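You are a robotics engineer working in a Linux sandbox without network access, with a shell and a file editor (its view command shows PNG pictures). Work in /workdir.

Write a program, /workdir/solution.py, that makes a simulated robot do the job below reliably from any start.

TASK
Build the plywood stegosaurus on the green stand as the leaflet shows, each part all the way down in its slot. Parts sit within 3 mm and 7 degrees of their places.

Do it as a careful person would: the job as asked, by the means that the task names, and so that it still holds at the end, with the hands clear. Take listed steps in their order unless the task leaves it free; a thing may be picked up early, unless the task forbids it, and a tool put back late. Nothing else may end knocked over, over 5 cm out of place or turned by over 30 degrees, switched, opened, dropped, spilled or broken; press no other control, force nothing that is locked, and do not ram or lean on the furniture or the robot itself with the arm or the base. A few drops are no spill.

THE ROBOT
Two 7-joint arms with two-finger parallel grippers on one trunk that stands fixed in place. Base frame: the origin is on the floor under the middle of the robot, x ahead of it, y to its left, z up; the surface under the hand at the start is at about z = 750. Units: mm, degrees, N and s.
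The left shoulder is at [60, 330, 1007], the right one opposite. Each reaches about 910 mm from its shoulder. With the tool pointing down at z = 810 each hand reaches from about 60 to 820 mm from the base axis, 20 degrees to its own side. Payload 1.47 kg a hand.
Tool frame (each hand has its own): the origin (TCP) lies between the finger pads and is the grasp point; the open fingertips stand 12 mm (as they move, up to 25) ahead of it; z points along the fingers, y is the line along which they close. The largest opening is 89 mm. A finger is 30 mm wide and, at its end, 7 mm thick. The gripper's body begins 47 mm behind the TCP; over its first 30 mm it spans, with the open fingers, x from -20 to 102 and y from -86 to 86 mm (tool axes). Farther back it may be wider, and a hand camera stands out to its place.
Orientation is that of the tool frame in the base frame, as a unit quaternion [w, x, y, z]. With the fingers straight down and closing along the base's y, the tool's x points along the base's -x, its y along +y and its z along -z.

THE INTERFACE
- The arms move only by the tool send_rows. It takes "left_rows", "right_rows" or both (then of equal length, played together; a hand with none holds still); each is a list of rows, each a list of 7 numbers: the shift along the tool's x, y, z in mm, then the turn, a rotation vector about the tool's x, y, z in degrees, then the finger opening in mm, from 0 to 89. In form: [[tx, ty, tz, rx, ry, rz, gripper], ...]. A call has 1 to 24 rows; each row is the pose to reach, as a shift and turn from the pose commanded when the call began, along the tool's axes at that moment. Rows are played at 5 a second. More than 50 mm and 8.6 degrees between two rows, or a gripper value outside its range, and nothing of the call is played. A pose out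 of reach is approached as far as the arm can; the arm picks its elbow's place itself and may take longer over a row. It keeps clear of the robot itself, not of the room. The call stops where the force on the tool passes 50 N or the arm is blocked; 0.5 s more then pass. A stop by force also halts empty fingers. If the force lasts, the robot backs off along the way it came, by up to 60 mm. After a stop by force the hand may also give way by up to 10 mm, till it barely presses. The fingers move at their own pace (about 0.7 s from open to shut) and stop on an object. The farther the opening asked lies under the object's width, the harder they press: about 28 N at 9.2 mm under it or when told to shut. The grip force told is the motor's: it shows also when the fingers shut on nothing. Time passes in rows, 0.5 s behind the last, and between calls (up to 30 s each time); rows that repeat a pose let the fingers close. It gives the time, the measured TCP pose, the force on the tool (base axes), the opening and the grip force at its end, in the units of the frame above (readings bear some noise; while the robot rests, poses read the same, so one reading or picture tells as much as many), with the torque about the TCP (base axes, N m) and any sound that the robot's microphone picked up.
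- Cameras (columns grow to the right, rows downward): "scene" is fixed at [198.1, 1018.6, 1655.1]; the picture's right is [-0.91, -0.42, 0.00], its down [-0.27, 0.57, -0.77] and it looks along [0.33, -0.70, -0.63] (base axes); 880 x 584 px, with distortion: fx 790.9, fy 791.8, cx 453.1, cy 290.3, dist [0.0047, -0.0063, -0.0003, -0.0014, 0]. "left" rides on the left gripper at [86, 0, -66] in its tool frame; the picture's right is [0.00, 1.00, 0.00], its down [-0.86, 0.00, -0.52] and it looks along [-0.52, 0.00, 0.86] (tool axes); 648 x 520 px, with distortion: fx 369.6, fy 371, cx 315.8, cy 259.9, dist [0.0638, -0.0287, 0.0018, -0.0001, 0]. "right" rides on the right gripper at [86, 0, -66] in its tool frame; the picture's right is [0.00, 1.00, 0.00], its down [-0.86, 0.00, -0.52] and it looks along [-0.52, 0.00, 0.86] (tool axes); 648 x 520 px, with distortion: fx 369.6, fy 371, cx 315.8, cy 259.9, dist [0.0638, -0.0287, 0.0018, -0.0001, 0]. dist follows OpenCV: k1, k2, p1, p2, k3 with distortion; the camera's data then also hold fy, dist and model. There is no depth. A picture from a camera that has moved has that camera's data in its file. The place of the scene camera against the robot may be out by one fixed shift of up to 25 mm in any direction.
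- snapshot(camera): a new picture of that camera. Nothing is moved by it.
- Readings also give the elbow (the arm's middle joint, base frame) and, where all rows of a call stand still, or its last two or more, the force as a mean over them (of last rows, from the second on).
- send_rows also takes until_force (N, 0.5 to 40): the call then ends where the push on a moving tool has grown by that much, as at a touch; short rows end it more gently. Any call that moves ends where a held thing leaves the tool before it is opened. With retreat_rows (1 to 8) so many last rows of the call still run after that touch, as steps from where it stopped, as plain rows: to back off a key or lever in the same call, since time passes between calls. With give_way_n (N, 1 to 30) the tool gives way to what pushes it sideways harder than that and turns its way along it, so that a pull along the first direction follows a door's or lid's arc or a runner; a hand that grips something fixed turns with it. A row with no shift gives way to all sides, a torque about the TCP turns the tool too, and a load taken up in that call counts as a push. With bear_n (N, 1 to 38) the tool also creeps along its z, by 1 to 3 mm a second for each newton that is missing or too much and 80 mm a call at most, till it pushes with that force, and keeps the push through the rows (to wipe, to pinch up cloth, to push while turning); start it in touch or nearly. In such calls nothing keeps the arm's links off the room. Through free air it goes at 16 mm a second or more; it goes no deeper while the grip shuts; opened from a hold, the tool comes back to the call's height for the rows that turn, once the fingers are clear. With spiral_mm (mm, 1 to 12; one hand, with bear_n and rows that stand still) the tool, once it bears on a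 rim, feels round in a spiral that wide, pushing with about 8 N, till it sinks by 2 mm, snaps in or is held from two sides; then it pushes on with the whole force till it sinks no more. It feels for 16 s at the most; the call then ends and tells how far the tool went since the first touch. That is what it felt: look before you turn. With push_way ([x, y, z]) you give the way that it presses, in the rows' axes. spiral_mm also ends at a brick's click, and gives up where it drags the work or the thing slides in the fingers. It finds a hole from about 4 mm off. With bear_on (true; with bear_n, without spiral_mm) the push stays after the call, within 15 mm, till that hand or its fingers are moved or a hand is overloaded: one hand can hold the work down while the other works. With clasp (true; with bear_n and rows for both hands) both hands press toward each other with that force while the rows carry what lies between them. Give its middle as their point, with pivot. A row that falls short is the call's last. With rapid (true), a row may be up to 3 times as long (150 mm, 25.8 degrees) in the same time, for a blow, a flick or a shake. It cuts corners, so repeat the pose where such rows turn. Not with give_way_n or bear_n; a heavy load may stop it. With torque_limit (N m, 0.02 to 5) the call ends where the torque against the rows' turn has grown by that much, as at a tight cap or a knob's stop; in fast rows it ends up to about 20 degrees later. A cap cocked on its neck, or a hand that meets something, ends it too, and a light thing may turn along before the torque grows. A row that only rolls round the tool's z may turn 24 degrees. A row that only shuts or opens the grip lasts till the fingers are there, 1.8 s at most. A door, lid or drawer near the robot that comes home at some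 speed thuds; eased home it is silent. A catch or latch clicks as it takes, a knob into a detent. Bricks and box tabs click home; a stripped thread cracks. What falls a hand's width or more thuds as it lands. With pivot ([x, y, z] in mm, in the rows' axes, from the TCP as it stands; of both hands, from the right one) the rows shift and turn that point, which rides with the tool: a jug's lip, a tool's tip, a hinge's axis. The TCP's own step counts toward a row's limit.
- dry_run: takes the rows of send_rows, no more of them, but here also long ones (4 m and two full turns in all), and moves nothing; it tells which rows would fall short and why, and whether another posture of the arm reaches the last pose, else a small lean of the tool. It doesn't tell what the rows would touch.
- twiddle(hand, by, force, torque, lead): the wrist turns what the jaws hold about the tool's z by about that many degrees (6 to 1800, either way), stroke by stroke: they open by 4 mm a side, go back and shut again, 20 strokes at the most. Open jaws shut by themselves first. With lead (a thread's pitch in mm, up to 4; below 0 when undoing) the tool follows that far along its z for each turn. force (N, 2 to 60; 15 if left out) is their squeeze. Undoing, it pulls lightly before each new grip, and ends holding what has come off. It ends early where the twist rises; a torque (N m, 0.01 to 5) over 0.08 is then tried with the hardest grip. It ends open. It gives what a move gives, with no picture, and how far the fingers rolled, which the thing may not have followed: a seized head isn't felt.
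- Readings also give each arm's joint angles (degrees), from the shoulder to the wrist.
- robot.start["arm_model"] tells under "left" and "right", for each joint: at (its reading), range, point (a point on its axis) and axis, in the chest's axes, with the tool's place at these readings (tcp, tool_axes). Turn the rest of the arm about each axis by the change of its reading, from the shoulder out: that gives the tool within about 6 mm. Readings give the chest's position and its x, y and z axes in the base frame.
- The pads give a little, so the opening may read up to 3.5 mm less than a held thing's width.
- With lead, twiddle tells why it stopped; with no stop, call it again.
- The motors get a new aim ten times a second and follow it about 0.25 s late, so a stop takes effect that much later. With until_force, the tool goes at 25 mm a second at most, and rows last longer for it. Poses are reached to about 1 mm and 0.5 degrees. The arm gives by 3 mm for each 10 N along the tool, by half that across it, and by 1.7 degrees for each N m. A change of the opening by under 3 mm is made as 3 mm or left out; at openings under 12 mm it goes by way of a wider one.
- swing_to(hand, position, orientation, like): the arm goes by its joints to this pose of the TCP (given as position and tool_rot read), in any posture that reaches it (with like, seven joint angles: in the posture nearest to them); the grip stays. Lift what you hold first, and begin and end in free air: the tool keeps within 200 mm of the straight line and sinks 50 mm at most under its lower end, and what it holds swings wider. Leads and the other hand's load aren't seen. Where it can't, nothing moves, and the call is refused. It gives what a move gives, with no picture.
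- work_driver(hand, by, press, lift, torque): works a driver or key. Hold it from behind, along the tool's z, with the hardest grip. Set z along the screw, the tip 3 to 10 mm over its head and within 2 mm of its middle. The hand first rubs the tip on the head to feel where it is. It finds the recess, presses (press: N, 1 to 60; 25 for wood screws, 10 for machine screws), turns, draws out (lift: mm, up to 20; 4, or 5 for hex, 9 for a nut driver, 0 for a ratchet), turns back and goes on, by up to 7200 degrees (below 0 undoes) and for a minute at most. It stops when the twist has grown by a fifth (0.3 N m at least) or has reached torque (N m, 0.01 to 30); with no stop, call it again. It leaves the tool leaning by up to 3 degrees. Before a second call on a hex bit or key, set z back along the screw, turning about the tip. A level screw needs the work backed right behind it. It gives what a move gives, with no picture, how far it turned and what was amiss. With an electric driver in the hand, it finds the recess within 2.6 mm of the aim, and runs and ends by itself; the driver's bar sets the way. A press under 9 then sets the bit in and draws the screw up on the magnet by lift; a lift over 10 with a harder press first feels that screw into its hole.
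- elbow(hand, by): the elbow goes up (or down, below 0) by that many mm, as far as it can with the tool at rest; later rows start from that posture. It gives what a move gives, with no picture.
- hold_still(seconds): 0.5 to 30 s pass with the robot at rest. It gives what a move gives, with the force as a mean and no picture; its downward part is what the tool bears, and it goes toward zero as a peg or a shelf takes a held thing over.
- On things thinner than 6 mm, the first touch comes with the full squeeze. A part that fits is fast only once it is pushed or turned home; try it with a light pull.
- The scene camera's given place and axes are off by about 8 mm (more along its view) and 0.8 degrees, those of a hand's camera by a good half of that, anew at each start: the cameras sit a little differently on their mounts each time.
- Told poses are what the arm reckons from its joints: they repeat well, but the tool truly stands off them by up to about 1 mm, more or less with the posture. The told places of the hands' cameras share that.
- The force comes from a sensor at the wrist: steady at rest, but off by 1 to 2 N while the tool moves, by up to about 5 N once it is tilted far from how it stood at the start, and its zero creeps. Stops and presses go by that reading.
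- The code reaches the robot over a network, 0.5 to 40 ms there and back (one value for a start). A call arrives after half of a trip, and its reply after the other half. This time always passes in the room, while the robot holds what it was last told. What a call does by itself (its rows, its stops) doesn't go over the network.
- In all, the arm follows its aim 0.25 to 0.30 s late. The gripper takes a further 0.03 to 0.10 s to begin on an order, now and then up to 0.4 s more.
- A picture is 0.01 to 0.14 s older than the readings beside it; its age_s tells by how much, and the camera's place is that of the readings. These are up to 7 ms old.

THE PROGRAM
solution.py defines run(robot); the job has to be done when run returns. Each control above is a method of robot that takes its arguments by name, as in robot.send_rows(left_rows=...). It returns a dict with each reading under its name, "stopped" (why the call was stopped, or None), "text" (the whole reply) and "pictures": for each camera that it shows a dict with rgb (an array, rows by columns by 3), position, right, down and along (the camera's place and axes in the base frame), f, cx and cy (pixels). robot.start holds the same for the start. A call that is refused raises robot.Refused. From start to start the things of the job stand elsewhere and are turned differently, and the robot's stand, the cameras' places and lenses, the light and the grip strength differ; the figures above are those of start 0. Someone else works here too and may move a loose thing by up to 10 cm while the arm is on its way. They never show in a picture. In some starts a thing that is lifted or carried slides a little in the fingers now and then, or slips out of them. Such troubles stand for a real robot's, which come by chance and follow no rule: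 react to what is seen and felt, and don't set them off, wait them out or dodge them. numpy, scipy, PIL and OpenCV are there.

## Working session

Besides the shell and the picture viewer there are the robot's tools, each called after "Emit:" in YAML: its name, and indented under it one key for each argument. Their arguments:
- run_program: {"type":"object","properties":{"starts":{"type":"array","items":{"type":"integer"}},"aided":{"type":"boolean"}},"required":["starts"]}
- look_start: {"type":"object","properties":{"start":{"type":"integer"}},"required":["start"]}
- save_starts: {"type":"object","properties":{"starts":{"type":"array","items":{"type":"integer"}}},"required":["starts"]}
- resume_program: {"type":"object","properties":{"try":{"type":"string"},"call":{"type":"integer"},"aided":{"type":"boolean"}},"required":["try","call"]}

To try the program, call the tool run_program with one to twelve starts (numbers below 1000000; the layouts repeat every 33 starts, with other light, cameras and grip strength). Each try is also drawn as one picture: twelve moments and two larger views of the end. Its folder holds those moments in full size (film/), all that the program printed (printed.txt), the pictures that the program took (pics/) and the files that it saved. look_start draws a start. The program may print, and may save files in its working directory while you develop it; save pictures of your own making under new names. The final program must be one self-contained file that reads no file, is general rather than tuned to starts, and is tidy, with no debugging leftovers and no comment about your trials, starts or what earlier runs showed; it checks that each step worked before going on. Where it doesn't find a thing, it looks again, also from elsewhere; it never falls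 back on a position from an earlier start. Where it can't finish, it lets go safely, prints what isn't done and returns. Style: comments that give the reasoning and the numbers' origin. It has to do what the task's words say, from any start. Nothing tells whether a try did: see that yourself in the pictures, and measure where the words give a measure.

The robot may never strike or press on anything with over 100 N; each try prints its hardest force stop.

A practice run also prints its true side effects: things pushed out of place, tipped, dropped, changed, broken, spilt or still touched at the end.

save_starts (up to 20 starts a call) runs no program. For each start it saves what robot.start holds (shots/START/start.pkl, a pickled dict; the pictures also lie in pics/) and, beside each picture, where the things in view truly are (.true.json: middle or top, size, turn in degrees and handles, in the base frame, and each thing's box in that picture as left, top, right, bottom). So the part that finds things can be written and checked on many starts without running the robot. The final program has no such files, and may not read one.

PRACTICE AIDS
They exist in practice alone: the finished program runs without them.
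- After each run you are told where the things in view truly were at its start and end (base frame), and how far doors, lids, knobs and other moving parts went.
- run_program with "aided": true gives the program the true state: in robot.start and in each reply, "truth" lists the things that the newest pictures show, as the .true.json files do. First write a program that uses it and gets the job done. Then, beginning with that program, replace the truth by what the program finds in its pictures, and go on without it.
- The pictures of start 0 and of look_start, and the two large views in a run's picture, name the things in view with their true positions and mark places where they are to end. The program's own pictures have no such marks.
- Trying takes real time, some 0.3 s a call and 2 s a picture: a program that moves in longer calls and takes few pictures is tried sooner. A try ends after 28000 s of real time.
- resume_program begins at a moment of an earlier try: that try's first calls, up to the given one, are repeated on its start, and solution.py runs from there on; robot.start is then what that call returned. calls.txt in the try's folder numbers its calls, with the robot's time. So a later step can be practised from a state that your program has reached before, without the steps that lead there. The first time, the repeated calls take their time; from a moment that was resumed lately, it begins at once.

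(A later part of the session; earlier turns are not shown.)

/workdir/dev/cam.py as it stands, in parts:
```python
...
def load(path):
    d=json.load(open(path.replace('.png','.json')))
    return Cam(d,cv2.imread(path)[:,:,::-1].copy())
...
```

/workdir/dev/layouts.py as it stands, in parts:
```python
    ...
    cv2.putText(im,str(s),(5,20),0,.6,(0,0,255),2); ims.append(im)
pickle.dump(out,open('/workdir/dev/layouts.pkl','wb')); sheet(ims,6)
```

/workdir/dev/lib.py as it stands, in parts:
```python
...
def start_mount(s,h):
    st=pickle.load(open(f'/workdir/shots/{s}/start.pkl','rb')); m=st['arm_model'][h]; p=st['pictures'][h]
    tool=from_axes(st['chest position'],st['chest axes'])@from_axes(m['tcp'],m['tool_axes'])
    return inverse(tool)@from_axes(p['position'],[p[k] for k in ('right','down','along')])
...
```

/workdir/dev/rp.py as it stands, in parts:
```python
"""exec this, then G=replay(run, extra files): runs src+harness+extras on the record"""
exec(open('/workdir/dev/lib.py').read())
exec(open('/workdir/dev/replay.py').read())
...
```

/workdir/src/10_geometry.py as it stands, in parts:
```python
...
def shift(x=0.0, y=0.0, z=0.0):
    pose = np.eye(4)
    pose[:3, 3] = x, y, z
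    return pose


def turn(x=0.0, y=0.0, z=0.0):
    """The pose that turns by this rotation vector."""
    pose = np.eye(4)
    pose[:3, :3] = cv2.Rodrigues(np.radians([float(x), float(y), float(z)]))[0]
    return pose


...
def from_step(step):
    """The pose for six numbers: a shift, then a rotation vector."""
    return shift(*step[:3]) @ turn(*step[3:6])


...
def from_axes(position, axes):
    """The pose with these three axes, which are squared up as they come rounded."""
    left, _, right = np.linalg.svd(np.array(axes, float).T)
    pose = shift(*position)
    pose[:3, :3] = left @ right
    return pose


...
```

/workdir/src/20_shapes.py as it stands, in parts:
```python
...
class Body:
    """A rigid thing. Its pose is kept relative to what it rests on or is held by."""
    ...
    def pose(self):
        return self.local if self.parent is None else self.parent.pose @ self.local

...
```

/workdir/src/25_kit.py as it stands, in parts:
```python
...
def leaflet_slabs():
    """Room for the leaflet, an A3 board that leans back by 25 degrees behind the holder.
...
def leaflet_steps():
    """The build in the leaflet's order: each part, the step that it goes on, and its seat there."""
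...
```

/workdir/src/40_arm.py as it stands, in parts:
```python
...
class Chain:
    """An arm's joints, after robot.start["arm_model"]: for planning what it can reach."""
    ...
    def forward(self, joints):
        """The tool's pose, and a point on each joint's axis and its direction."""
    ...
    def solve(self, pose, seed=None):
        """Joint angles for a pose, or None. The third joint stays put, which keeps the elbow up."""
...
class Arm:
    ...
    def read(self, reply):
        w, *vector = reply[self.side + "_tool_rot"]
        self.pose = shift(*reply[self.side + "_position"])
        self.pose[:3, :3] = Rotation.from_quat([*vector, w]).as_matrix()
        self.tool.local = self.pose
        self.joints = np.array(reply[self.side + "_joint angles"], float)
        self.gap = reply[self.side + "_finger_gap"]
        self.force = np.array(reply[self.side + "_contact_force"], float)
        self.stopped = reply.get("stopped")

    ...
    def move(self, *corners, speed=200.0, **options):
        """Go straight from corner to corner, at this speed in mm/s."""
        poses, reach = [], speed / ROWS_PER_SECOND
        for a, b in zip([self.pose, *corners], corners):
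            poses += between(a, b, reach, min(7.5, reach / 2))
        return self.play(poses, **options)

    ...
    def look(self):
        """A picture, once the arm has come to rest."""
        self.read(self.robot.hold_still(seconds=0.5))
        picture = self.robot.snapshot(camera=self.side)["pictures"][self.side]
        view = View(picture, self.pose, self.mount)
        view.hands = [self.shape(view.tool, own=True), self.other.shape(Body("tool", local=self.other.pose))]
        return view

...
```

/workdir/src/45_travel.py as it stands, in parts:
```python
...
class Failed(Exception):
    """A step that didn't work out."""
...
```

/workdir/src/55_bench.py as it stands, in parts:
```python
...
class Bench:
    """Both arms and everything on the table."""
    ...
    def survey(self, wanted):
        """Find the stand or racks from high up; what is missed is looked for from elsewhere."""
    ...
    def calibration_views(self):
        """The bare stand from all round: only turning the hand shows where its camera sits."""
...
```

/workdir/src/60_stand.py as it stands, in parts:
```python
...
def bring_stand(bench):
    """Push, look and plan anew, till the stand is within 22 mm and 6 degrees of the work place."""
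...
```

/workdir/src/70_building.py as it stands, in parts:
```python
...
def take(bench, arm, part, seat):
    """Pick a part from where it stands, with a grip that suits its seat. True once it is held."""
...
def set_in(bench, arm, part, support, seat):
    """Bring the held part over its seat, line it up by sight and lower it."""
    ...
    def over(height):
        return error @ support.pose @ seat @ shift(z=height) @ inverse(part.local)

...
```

Emit:
run_program:
  starts: [2,3,4,5,7,8]

```text
start 2: the program ran to its end; ended at 562 s after 360 calls; force stops 0; side effects: dino rib2 is still touched; picture: runs/018_start2/film.png
truly, at the start (base frame, mm): model stand middle [485.0, 121.0, 760.0], turned 32.0 degrees; hind leg frame middle [675.0, 578.0, 815.0], turned -4.0 degrees; foreleg frame middle [669.0, 498.0, 808.0], turned -4.0 degrees; short rib middle [482.0, 472.0, 787.0], turned -4.0 degrees; small back plate middle [522.0, -150.0, 779.0], turned -68.0 degrees; small back plate middle [598.0, -206.0, 779.0], turned -68.0 degrees; plain rib middle [583.0, 585.0, 790.0], turned -4.0 degrees; long rib middle [672.0, 538.0, 796.0], turned -4.0 degrees; large back plate middle [551.0, -225.0, 784.0], turned -68.0 degrees; large back plate middle [615.0, -113.0, 784.0], turned -68.0 degrees; plain rib middle [666.0, 458.0, 790.0], turned -4.0 degrees; short rib middle [580.0, 545.0, 787.0], turned -4.0 degrees; small back plate middle [568.0, -132.0, 779.0], turned -68.0 degrees; small back plate middle [644.0, -188.0, 779.0], turned -68.0 degrees; wide bone ring middle [485.0, 512.0, 777.0], turned -4.0 degrees; wide bone ring middle [574.0, 465.0, 777.0], turned -4.0 degrees
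truly, at the end (base frame, mm): model stand middle [422.0, 68.0, 760.0], turned -89.0 degrees; hind leg frame middle [421.0, 152.0, 817.0], turned 1.0 degrees; foreleg frame middle [423.0, -16.0, 810.0], turned 1.0 degrees; short rib middle [482.0, 472.0, 787.0], turned -4.0 degrees; small back plate middle [522.0, -150.0, 779.0], turned -68.0 degrees; plain rib middle [422.0, 96.0, 887.0], turned 1.0 degrees; long rib middle [422.0, 68.0, 853.0], turned 1.0 degrees; plain rib middle [423.0, 40.0, 853.0], turned 1.0 degrees; short rib middle [580.0, 545.0, 787.0], turned -4.0 degrees; wide bone ring middle [485.0, 512.0, 777.0], turned -4.0 degrees; wide bone ring middle [574.0, 465.0, 777.0], turned -4.0 degrees; narrow bone ring middle [488.0, 552.0, 773.0], turned -4.0 degrees; tail spike fork middle [491.0, 592.0, 782.0], turned -4.0 degrees; tail spike fork middle [577.0, 505.0, 782.0], turned -4.0 degrees; backbone middle [422.0, 97.0, 850.0], turned -89.0 degrees; skull middle [490.0, -207.0, 770.0], turned -68.0 degrees
ERROR AttributeError("'NoneType' object has no attribute 'tool'")
real 523 cpu 55

start 3: the program ran to its end; ended at 534 s after 359 calls; force stops 0; side effects: dino rib2 is still touched; picture: runs/018_start3/film.png
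truly, at the start (base frame, mm): model stand middle [550.0, 85.0, 760.0], turned 14.0 degrees; hind leg frame middle [716.0, 489.0, 815.0], turned 3.0 degrees; foreleg frame middle [720.0, 409.0, 808.0], turned 3.0 degrees; short rib middle [538.0, 361.0, 787.0], turned 3.0 degrees; small back plate middle [646.0, -223.0, 779.0], turned -91.0 degrees; small back plate middle [694.0, -304.0, 779.0], turned -91.0 degrees; plain rib middle [624.0, 485.0, 790.0], turned 3.0 degrees; long rib middle [718.0, 449.0, 796.0], turned 3.0 degrees; large back plate middle [644.0, -303.0, 784.0], turned -91.0 degrees; large back plate middle [746.0, -225.0, 784.0], turned -91.0 degrees; plain rib middle [722.0, 369.0, 790.0], turned 3.0 degrees; short rib middle [626.0, 445.0, 787.0], turned 3.0 degrees; small back plate middle [696.0, -224.0, 779.0], turned -91.0 degrees; small back plate middle [744.0, -305.0, 779.0], turned -91.0 degrees; wide bone ring middle [536.0, 401.0, 777.0], turned 3.0 degrees; wide bone ring middle [630.0, 365.0, 777.0], turned 3.0 degrees
truly, at the end (base frame, mm): model stand middle [440.0, 42.0, 760.0], turned -88.0 degrees; hind leg frame middle [437.0, 126.0, 817.0], turned 2.0 degrees; foreleg frame middle [442.0, -42.0, 810.0], turned 1.0 degrees; short rib middle [538.0, 361.0, 787.0], turned 3.0 degrees; small back plate middle [646.0, -223.0, 779.0], turned -91.0 degrees; small back plate middle [694.0, -304.0, 779.0], turned -91.0 degrees; plain rib middle [439.0, 69.0, 886.0], turned 2.0 degrees; long rib middle [440.0, 42.0, 853.0], turned 1.0 degrees; large back plate middle [644.0, -303.0, 784.0], turned -91.0 degrees; large back plate middle [746.0, -225.0, 784.0], turned -91.0 degrees; plain rib middle [440.0, 15.0, 853.0],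 turned 1.0 degrees; short rib middle [626.0, 445.0, 787.0], turned 3.0 degrees; small back plate middle [696.0, -224.0, 779.0], turned -91.0 degrees; small back plate middle [744.0, -305.0, 779.0], turned -91.0 degrees; wide bone ring middle [536.0, 401.0, 777.0], turned 3.0 degrees; wide bone ring middle [630.0, 365.0, 777.0], turned 3.0 degrees
ERROR AttributeError("'NoneType' object has no attribute 'tool'")
real 501 cpu 58

start 4: the program ran to its end; ended at 366 s after 238 calls; force stops 0; side effects: dino rib3 is still touched; picture: runs/018_start4/film.png
truly, at the start (base frame, mm): model stand middle [610.0, 17.0, 760.0], turned -99.0 degrees; hind leg frame middle [744.0, 476.0, 815.0], turned 1.0 degrees; foreleg frame middle [746.0, 396.0, 808.0], turned 1.0 degrees; short rib middle [562.0, 353.0, 787.0], turned 1.0 degrees; small back plate middle [589.0, -240.0, 779.0], turned -76.0 degrees; small back plate middle [657.0, -305.0, 779.0], turned -76.0 degrees; plain rib middle [652.0, 474.0, 790.0], turned 1.0 degrees; long rib middle [745.0, 436.0, 796.0], turned 1.0 degrees; large back plate middle [609.0, -318.0, 784.0], turned -76.0 degrees; large back plate middle [686.0, -215.0, 784.0], turned -76.0 degrees; plain rib middle [746.0, 356.0, 790.0], turned 1.0 degrees; short rib middle [653.0, 434.0, 787.0], turned 1.0 degrees; small back plate middle [637.0, -228.0, 779.0], turned -76.0 degrees; small back plate middle [706.0, -293.0, 779.0], turned -76.0 degrees; wide bone ring middle [562.0, 393.0, 777.0], turned 1.0 degrees; wide bone ring middle [654.0, 355.0, 777.0], turned 1.0 degrees
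truly, at the end (base frame, mm): model stand middle [443.0, 37.0, 760.0], turned -90.0 degrees; hind leg frame middle [443.0, 121.0, 817.0], turned 0.0 degrees; foreleg frame middle [442.0, -47.0, 810.0], turned -1.0 degrees; short rib middle [562.0, 353.0, 787.0], turned 1.0 degrees; small back plate middle [589.0, -240.0, 779.0], turned -76.0 degrees; small back plate middle [657.0, -305.0, 779.0], turned -76.0 degrees; plain rib middle [652.0, 474.0, 790.0], turned 1.0 degrees; long rib middle [441.0, 37.0, 937.0], turned 0.0 degrees; large back plate middle [609.0, -318.0, 784.0], turned -76.0 degrees; large back plate middle [686.0, -215.0, 784.0], turned -76.0 degrees; plain rib middle [746.0, 356.0, 790.0], turned 1.0 degrees; short rib middle [653.0, 434.0, 787.0], turned 1.0 degrees; small back plate middle [637.0, -228.0, 779.0], turned -76.0 degrees; small back plate middle [706.0, -293.0, 779.0], turned -76.0 degrees; wide bone ring middle [562.0, 393.0, 777.0], turned 1.0 degrees; wide bone ring middle [654.0, 354.0, 777.0], turned 1.0 degrees
ERROR AttributeError("'NoneType' object has no attribute 'tool'")
real 340 cpu 42

start 5: the program ran to its end; ended at 427 s after 252 calls; force stops 0; side effects: none; picture: runs/018_start5/film.png
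truly, at the start (base frame, mm): model stand middle [626.0, 183.0, 760.0], turned 91.0 degrees; hind leg frame middle [744.0, 584.0, 815.0], turned 3.0 degrees; foreleg frame middle [747.0, 504.0, 808.0], turned 3.0 degrees; short rib middle [565.0, 456.0, 787.0], turned 3.0 degrees; small back plate middle [621.0, -131.0, 779.0], turned -81.0 degrees; small back plate middle [683.0, -202.0, 779.0], turned -81.0 degrees; plain rib middle [652.0, 580.0, 790.0], turned 3.0 degrees; long rib middle [745.0, 544.0, 796.0], turned 3.0 degrees; large back plate middle [633.0, -210.0, 784.0], turned -81.0 degrees; large back plate middle [720.0, -115.0, 784.0], turned -81.0 degrees; plain rib middle [749.0, 464.0, 790.0], turned 3.0 degrees; short rib middle [654.0, 540.0, 787.0], turned 3.0 degrees; small back plate middle [670.0, -123.0, 779.0], turned -81.0 degrees; small back plate middle [732.0, -194.0, 779.0], turned -81.0 degrees; wide bone ring middle [563.0, 496.0, 777.0], turned 3.0 degrees; wide bone ring middle [657.0, 460.0, 777.0], turned 3.0 degrees
truly, at the end (base frame, mm): model stand middle [438.0, 30.0, 760.0], turned -93.0 degrees; hind leg frame middle [443.0, 114.0, 817.0], turned -3.0 degrees; foreleg frame middle [433.0, -54.0, 810.0], turned -3.0 degrees; short rib middle [565.0, 456.0, 787.0], turned 3.0 degrees; small back plate middle [621.0, -131.0, 779.0], turned -81.0 degrees; small back plate middle [683.0, -202.0, 779.0], turned -81.0 degrees; plain rib middle [652.0, 580.0, 790.0], turned 3.0 degrees; long rib middle [745.0, 544.0, 796.0], turned 3.0 degrees; large back plate middle [633.0, -210.0, 784.0], turned -81.0 degrees; large back plate middle [720.0, -115.0, 784.0], turned -81.0 degrees; plain rib middle [749.0, 464.0, 790.0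], turned 3.0 degrees; short rib middle [654.0, 540.0, 787.0], turned 3.0 degrees; small back plate middle [670.0, -123.0, 779.0], turned -81.0 degrees; small back plate middle [732.0, -194.0, 779.0], turned -81.0 degrees; wide bone ring middle [563.0, 496.0, 777.0], turned 3.0 degrees; wide bone ring middle [657.0, 460.0, 777.0], turned 3.0 degrees
backbone the left hand didn't get through 88.8
ERROR Failed("the left hand didn't get through")
real 380 cpu 63

start 7: the program ran to its end; ended at 150 s after 94 calls; force stops 0; side effects: none; picture: runs/018_start7/film.png
truly, at the start (base frame, mm): model stand middle [501.0, 81.0, 760.0], turned -60.0 degrees; hind leg frame middle [698.0, 488.0, 815.0], turned 5.0 degrees; foreleg frame middle [704.0, 409.0, 808.0], turned 5.0 degrees; short rib middle [524.0, 354.0, 787.0], turned 5.0 degrees; small back plate middle [572.0, -203.0, 779.0], turned -80.0 degrees; small back plate middle [635.0, -273.0, 779.0], turned -80.0 degrees; plain rib middle [606.0, 481.0, 790.0], turned 5.0 degrees; long rib middle [701.0, 449.0, 796.0], turned 5.0 degrees; large back plate middle [586.0, -282.0, 784.0], turned -80.0 degrees; large back plate middle [671.0, -186.0, 784.0], turned -80.0 degrees; plain rib middle [708.0, 369.0, 790.0], turned 5.0 degrees; short rib middle [609.0, 441.0, 787.0], turned 5.0 degrees; small back plate middle [622.0, -194.0, 779.0], turned -80.0 degrees; small back plate middle [685.0, -264.0, 779.0], turned -80.0 degrees; wide bone ring middle [521.0, 394.0, 777.0], turned 5.0 degrees; wide bone ring middle [616.0, 361.0, 777.0], turned 5.0 degrees
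truly, at the end (base frame, mm): model stand middle [413.0, 39.0, 760.0], turned -91.0 degrees; hind leg frame middle [400.0, 204.0, 781.0], turned -96.0 degrees; foreleg frame middle [704.0, 409.0, 808.0], turned 5.0 degrees; short rib middle [524.0, 354.0, 787.0], turned 5.0 degrees; small back plate middle [572.0, -203.0, 779.0], turned -80.0 degrees; small back plate middle [635.0, -273.0, 779.0], turned -80.0 degrees; plain rib middle [606.0, 481.0, 790.0], turned 5.0 degrees; long rib middle [701.0, 449.0, 796.0], turned 5.0 degrees; large back plate middle [586.0, -282.0, 784.0], turned -80.0 degrees; large back plate middle [671.0, -186.0, 784.0], turned -80.0 degrees; plain rib middle [708.0, 369.0, 790.0], turned 5.0 degrees; short rib middle [609.0, 441.0, 787.0], turned 5.0 degrees; small back plate middle [622.0, -194.0, 779.0], turned -80.0 degrees; small back plate middle [685.0, -264.0, 779.0], turned -80.0 degrees; wide bone ring middle [521.0, 394.0, 777.0], turned 5.0 degrees; wide bone ring middle [616.0, 361.0, 777.0], turned 5.0 degrees
hind leg the left hand didn't get through 0.0
ERROR Failed("the left hand didn't get through")
real 131 cpu 21

start 8: the program ran to its end; ended at 433 s after 291 calls; force stops 0; side effects: dino rib2 is still touched; picture: runs/018_start8/film.png
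truly, at the start (base frame, mm): model stand middle [532.0, 19.0, 760.0], turned -105.0 degrees; hind leg frame middle [703.0, 485.0, 815.0], turned 5.0 degrees; foreleg frame middle [710.0, 405.0, 808.0], turned 5.0 degrees; short rib middle [531.0, 348.0, 787.0], turned 5.0 degrees; small back plate middle [587.0, -258.0, 779.0], turned -86.0 degrees; small back plate middle [642.0, -334.0, 779.0], turned -86.0 degrees; plain rib middle [611.0, 476.0, 790.0], turned 5.0 degrees; long rib middle [706.0, 445.0, 796.0], turned 5.0 degrees; large back plate middle [592.0, -337.0, 784.0], turned -86.0 degrees; large back plate middle [686.0, -250.0, 784.0], turned -86.0 degrees; plain rib middle [714.0, 365.0, 790.0], turned 5.0 degrees; short rib middle [615.0, 436.0, 787.0], turned 5.0 degrees; small back plate middle [637.0, -254.0, 779.0], turned -86.0 degrees; small back plate middle [692.0, -330.0, 779.0], turned -86.0 degrees; wide bone ring middle [527.0, 388.0, 777.0], turned 5.0 degrees; wide bone ring middle [622.0, 357.0, 777.0], turned 5.0 degrees
truly, at the end (base frame, mm): model stand middle [437.0, 38.0, 760.0], turned -88.0 degrees; hind leg frame middle [434.0, 122.0, 817.0], turned 2.0 degrees; foreleg frame middle [440.0, -46.0, 810.0], turned 2.0 degrees; short rib middle [531.0, 348.0, 787.0], turned 5.0 degrees; plain rib middle [436.0, 66.0, 887.0], turned 2.0 degrees; long rib middle [437.0, 38.0, 853.0], turned 2.0 degrees; plain rib middle [438.0, 10.0, 853.0], turned 2.0 degrees; short rib middle [615.0, 436.0, 787.0], turned 5.0 degrees; wide bone ring middle [527.0, 388.0, 777.0], turned 5.0 degrees; wide bone ring middle [622.0, 356.0, 777.0], turned 5.0 degrees; narrow bone ring middle [523.0, 427.0, 773.0], turned 5.0 degrees; tail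 spike fork middle [520.0, 467.0, 782.0], turned 5.0 degrees; tail spike fork middle [619.0, 396.0, 782.0], turned 5.0 degrees; backbone middle [436.0, 67.0, 850.0], turned -88.0 degrees; skull middle [540.0, -302.0, 770.0], turned -86.0 degrees; backbone rest middle [680.0, 45.0, 782.0], turned -88.0 degrees
ERROR AttributeError("'NoneType' object has no attribute 'tool'")
real 444 cpu 65
```

```bash
cd /workdir && cat > dev/kin.py <<'EOF'
"""planning-only simulation: perfect arms, perfect vision"""
exec(open('/workdir/dev/lib.py').read())
lay=pickle.load(open('/workdir/dev/layouts.pkl','rb'))
class Kin:
    class Refused(Exception): pass
    def __init__(s,n):
        s.start=pickle.load(open(f'/workdir/shots/{n}/start.pkl','rb')); st=s.start
        chest=from_axes(st['chest position'],st['chest axes'])
        s.ch={h:Chain(st['arm_model'][h],chest) for h in('left','right')}
        s.j={h:np.array(st[h+'_joint angles']) for h in s.ch}; s.gap={h:88.7 for h in s.ch}; s.calls=0; s.pics=0; s.t=0; s.thick=lambda h:4.9
    def reply(s):
        o={'stopped':None}; s.calls+=1
        for h in s.ch:
            T=s.ch[h].forward(s.j[h])[0]; x,y,z,w=Rotation.from_matrix(T[:3,:3]).as_quat()
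            o.update({h+'_position':T[:3,3].tolist(),h+'_tool_rot':[w,x,y,z],h+'_joint angles':s.j[h].tolist(),h+'_finger_gap':s.gap[h],h+'_contact_force':[0,0,0]})
        return o
    def send_rows(s,left_rows=None,right_rows=None,**k):
        global JOINT_MARGIN,STRETCH
        h,rows=('left',left_rows) if left_rows else ('right',right_rows); T=s.ch[h].forward(s.j[h])[0]
        keep=JOINT_MARGIN,STRETCH; JOINT_MARGIN,STRETCH=0,648
        for r in rows:
            j=s.ch[h].solve(T@from_step(r),s.j[h])
            if j is None: print('   SHORT',h,(T@from_step(r))[:3,3],s.j[h]); break
            s.j[h]=j
        JOINT_MARGIN,STRETCH=keep
        s.gap[h]=rows[-1][6] if rows[-1][6]>0 else s.thick(h); s.t+=len(rows)/5+.7
        return s.reply()
    def swing_to(s,hand,position,orientation,like):
        s.t+=np.abs(s.j[hand]-like).max()/45+1; s.j[hand]=np.array(like); return s.reply()
    def hold_still(s,seconds): s.t+=seconds+.5; return s.reply()
    def snapshot(s,camera): s.pics+=1; return {'pictures':{camera:None}}
class View:
    def __init__(s,p,told,mount): s.told,s.tool,s.mount=told,Body('tool',local=told),mount
class Fit:
    def __init__(s,views,*a,**k): s.ok=all(v is not None for v in views) and len(views)>0; s.frames=[]
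    def matched(s,*a,**k): return 0.9*s.ok
    def count(s,*a,**k): return 90*s.ok,100*s.ok
    def doubt(s,f): return np.full(6,.2)
    def undo(s): pass
def colour_maps(v): return None
def truth(n):
    L=dict(lay[n])
    if np.abs(L['holder'][:2,3]).max()==0: L['holder']=shift(max(700,L['stand'][0,3]+175),80,750)@turn(z=-90)
    return L
def locate(body,*a):
    if not body.local[:3,3].any(): body.local=TRUTH[body.name]
    return True
EOF
cat > dev/kin1.py <<'EOF'
exec(open('/workdir/dev/kin.py').read())
import traceback
def lower(bench,arm,over): arm.move(over(0.3),speed=20)
ow=watch
def watch(bench,arm,seat,part):
    v=ow(bench,arm,seat,part)
    if v is None: out.append('NOVIEW:'+part.name+str(len(built))); 
    if v is None and DEBUG: DEBUG(bench,arm,seat,part)
    return v or arm.look()
DEBUG=None
def one(n):
    global TRUTH,out,built,b
    TRUTH=truth(n); r=Kin(n); b=Bench(r); out=[]; t0=time.time(); built=[]
    try:
        b.survey([b.stand,*b.racks.values()]); b.leaflet=Body('leaflet',leaflet_slabs(),local=b.racks['holder'].pose)
        bring_stand(b); out.append(len(b.calibration_views()))
        for kind,on,seat in leaflet_steps()[:-1]:
            sup=b.stand if on is None else built[on]
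            part=[p for p in b.parts if p.name==kind and p not in built][0]
            arm=b.arms['right' if 'plate' in kind else 'left']
            if not take(b,arm,part,sup.pose@seat): raise Failed('take')
            set_in(b,arm,part,sup,seat); built.append(part)
    except Failed as e: out.append(f'FAILED {len(built)} {e} '+' '.join(f'{f.name}:{f.lineno}' for f in traceback.extract_tb(e.__traceback__)[1:]))
    print(n,out,r.calls,r.pics,'%.0fs sim, %.0fs cpu'%(r.t,time.time()-t0),flush=True)
if __name__=='__main__':
    for n in map(int,sys.argv[1:]): one(n)
EOF
export OMP_NUM_THREADS=1 OPENBLAS_NUM_THREADS=1; python3 dev/kin1.py 2 4 & python3 dev/kin1.py 5 8; wait
```

```text
5 [10, "FAILED 2 the left hand didn't get through take:30 check:87 survey:52 go:44"] 167 35 278s sim, 15s cpu
2 [10, 'NOVIEW:plain rib5', 'NOVIEW:plain rib5', 'NOVIEW:short rib7'] 606 152 946s sim, 25s cpu
8 [10, 'NOVIEW:plain rib5', 'NOVIEW:short rib7'] 581 149 916s sim, 27s cpu
4 [10, 'NOVIEW:long rib3', 'NOVIEW:long rib3', 'NOVIEW:plain rib5', 'NOVIEW:short rib7'] 609 152 934s sim, 35s cpu
```

```bash
cd /workdir && wc -l src/*.py dev/*.py
```

```text
    76 src/10_geometry.py
   165 src/20_shapes.py
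   174 src/25_kit.py
   230 src/30_vision.py
   173 src/40_arm.py
   155 src/45_travel.py
    81 src/50_finding.py
   107 src/55_bench.py
   135 src/60_stand.py
    72 src/65_grasping.py
   112 src/70_building.py
    31 dev/base0.py
    38 dev/base1.py
     7 dev/bb.py
    37 dev/bb2.py
    26 dev/calib0.py
    30 dev/cam.py
    34 dev/e1.py
    14 dev/e2.py
    26 dev/e3.py
    19 dev/e4.py
    39 dev/e5.py
    47 dev/flat.py
    29 dev/flat2.py
    16 dev/gripsim.py
    11 dev/h1.py
    31 dev/harness.py
    47 dev/kin.py
    26 dev/kin1.py
    33 dev/layouts.py
    20 dev/leaf.py
    15 dev/leaf2.py
    31 dev/lib.py
    17 dev/mont.py
    13 dev/pr.py
    20 dev/pr2.py
    23 dev/pushsim.py
    16 dev/rect.py
    19 dev/replay.py
    46 dev/rk.py
    27 dev/rp.py
    41 dev/shapefit.py
    14 dev/sk.py
    11 dev/t1.py
  2334 total
```

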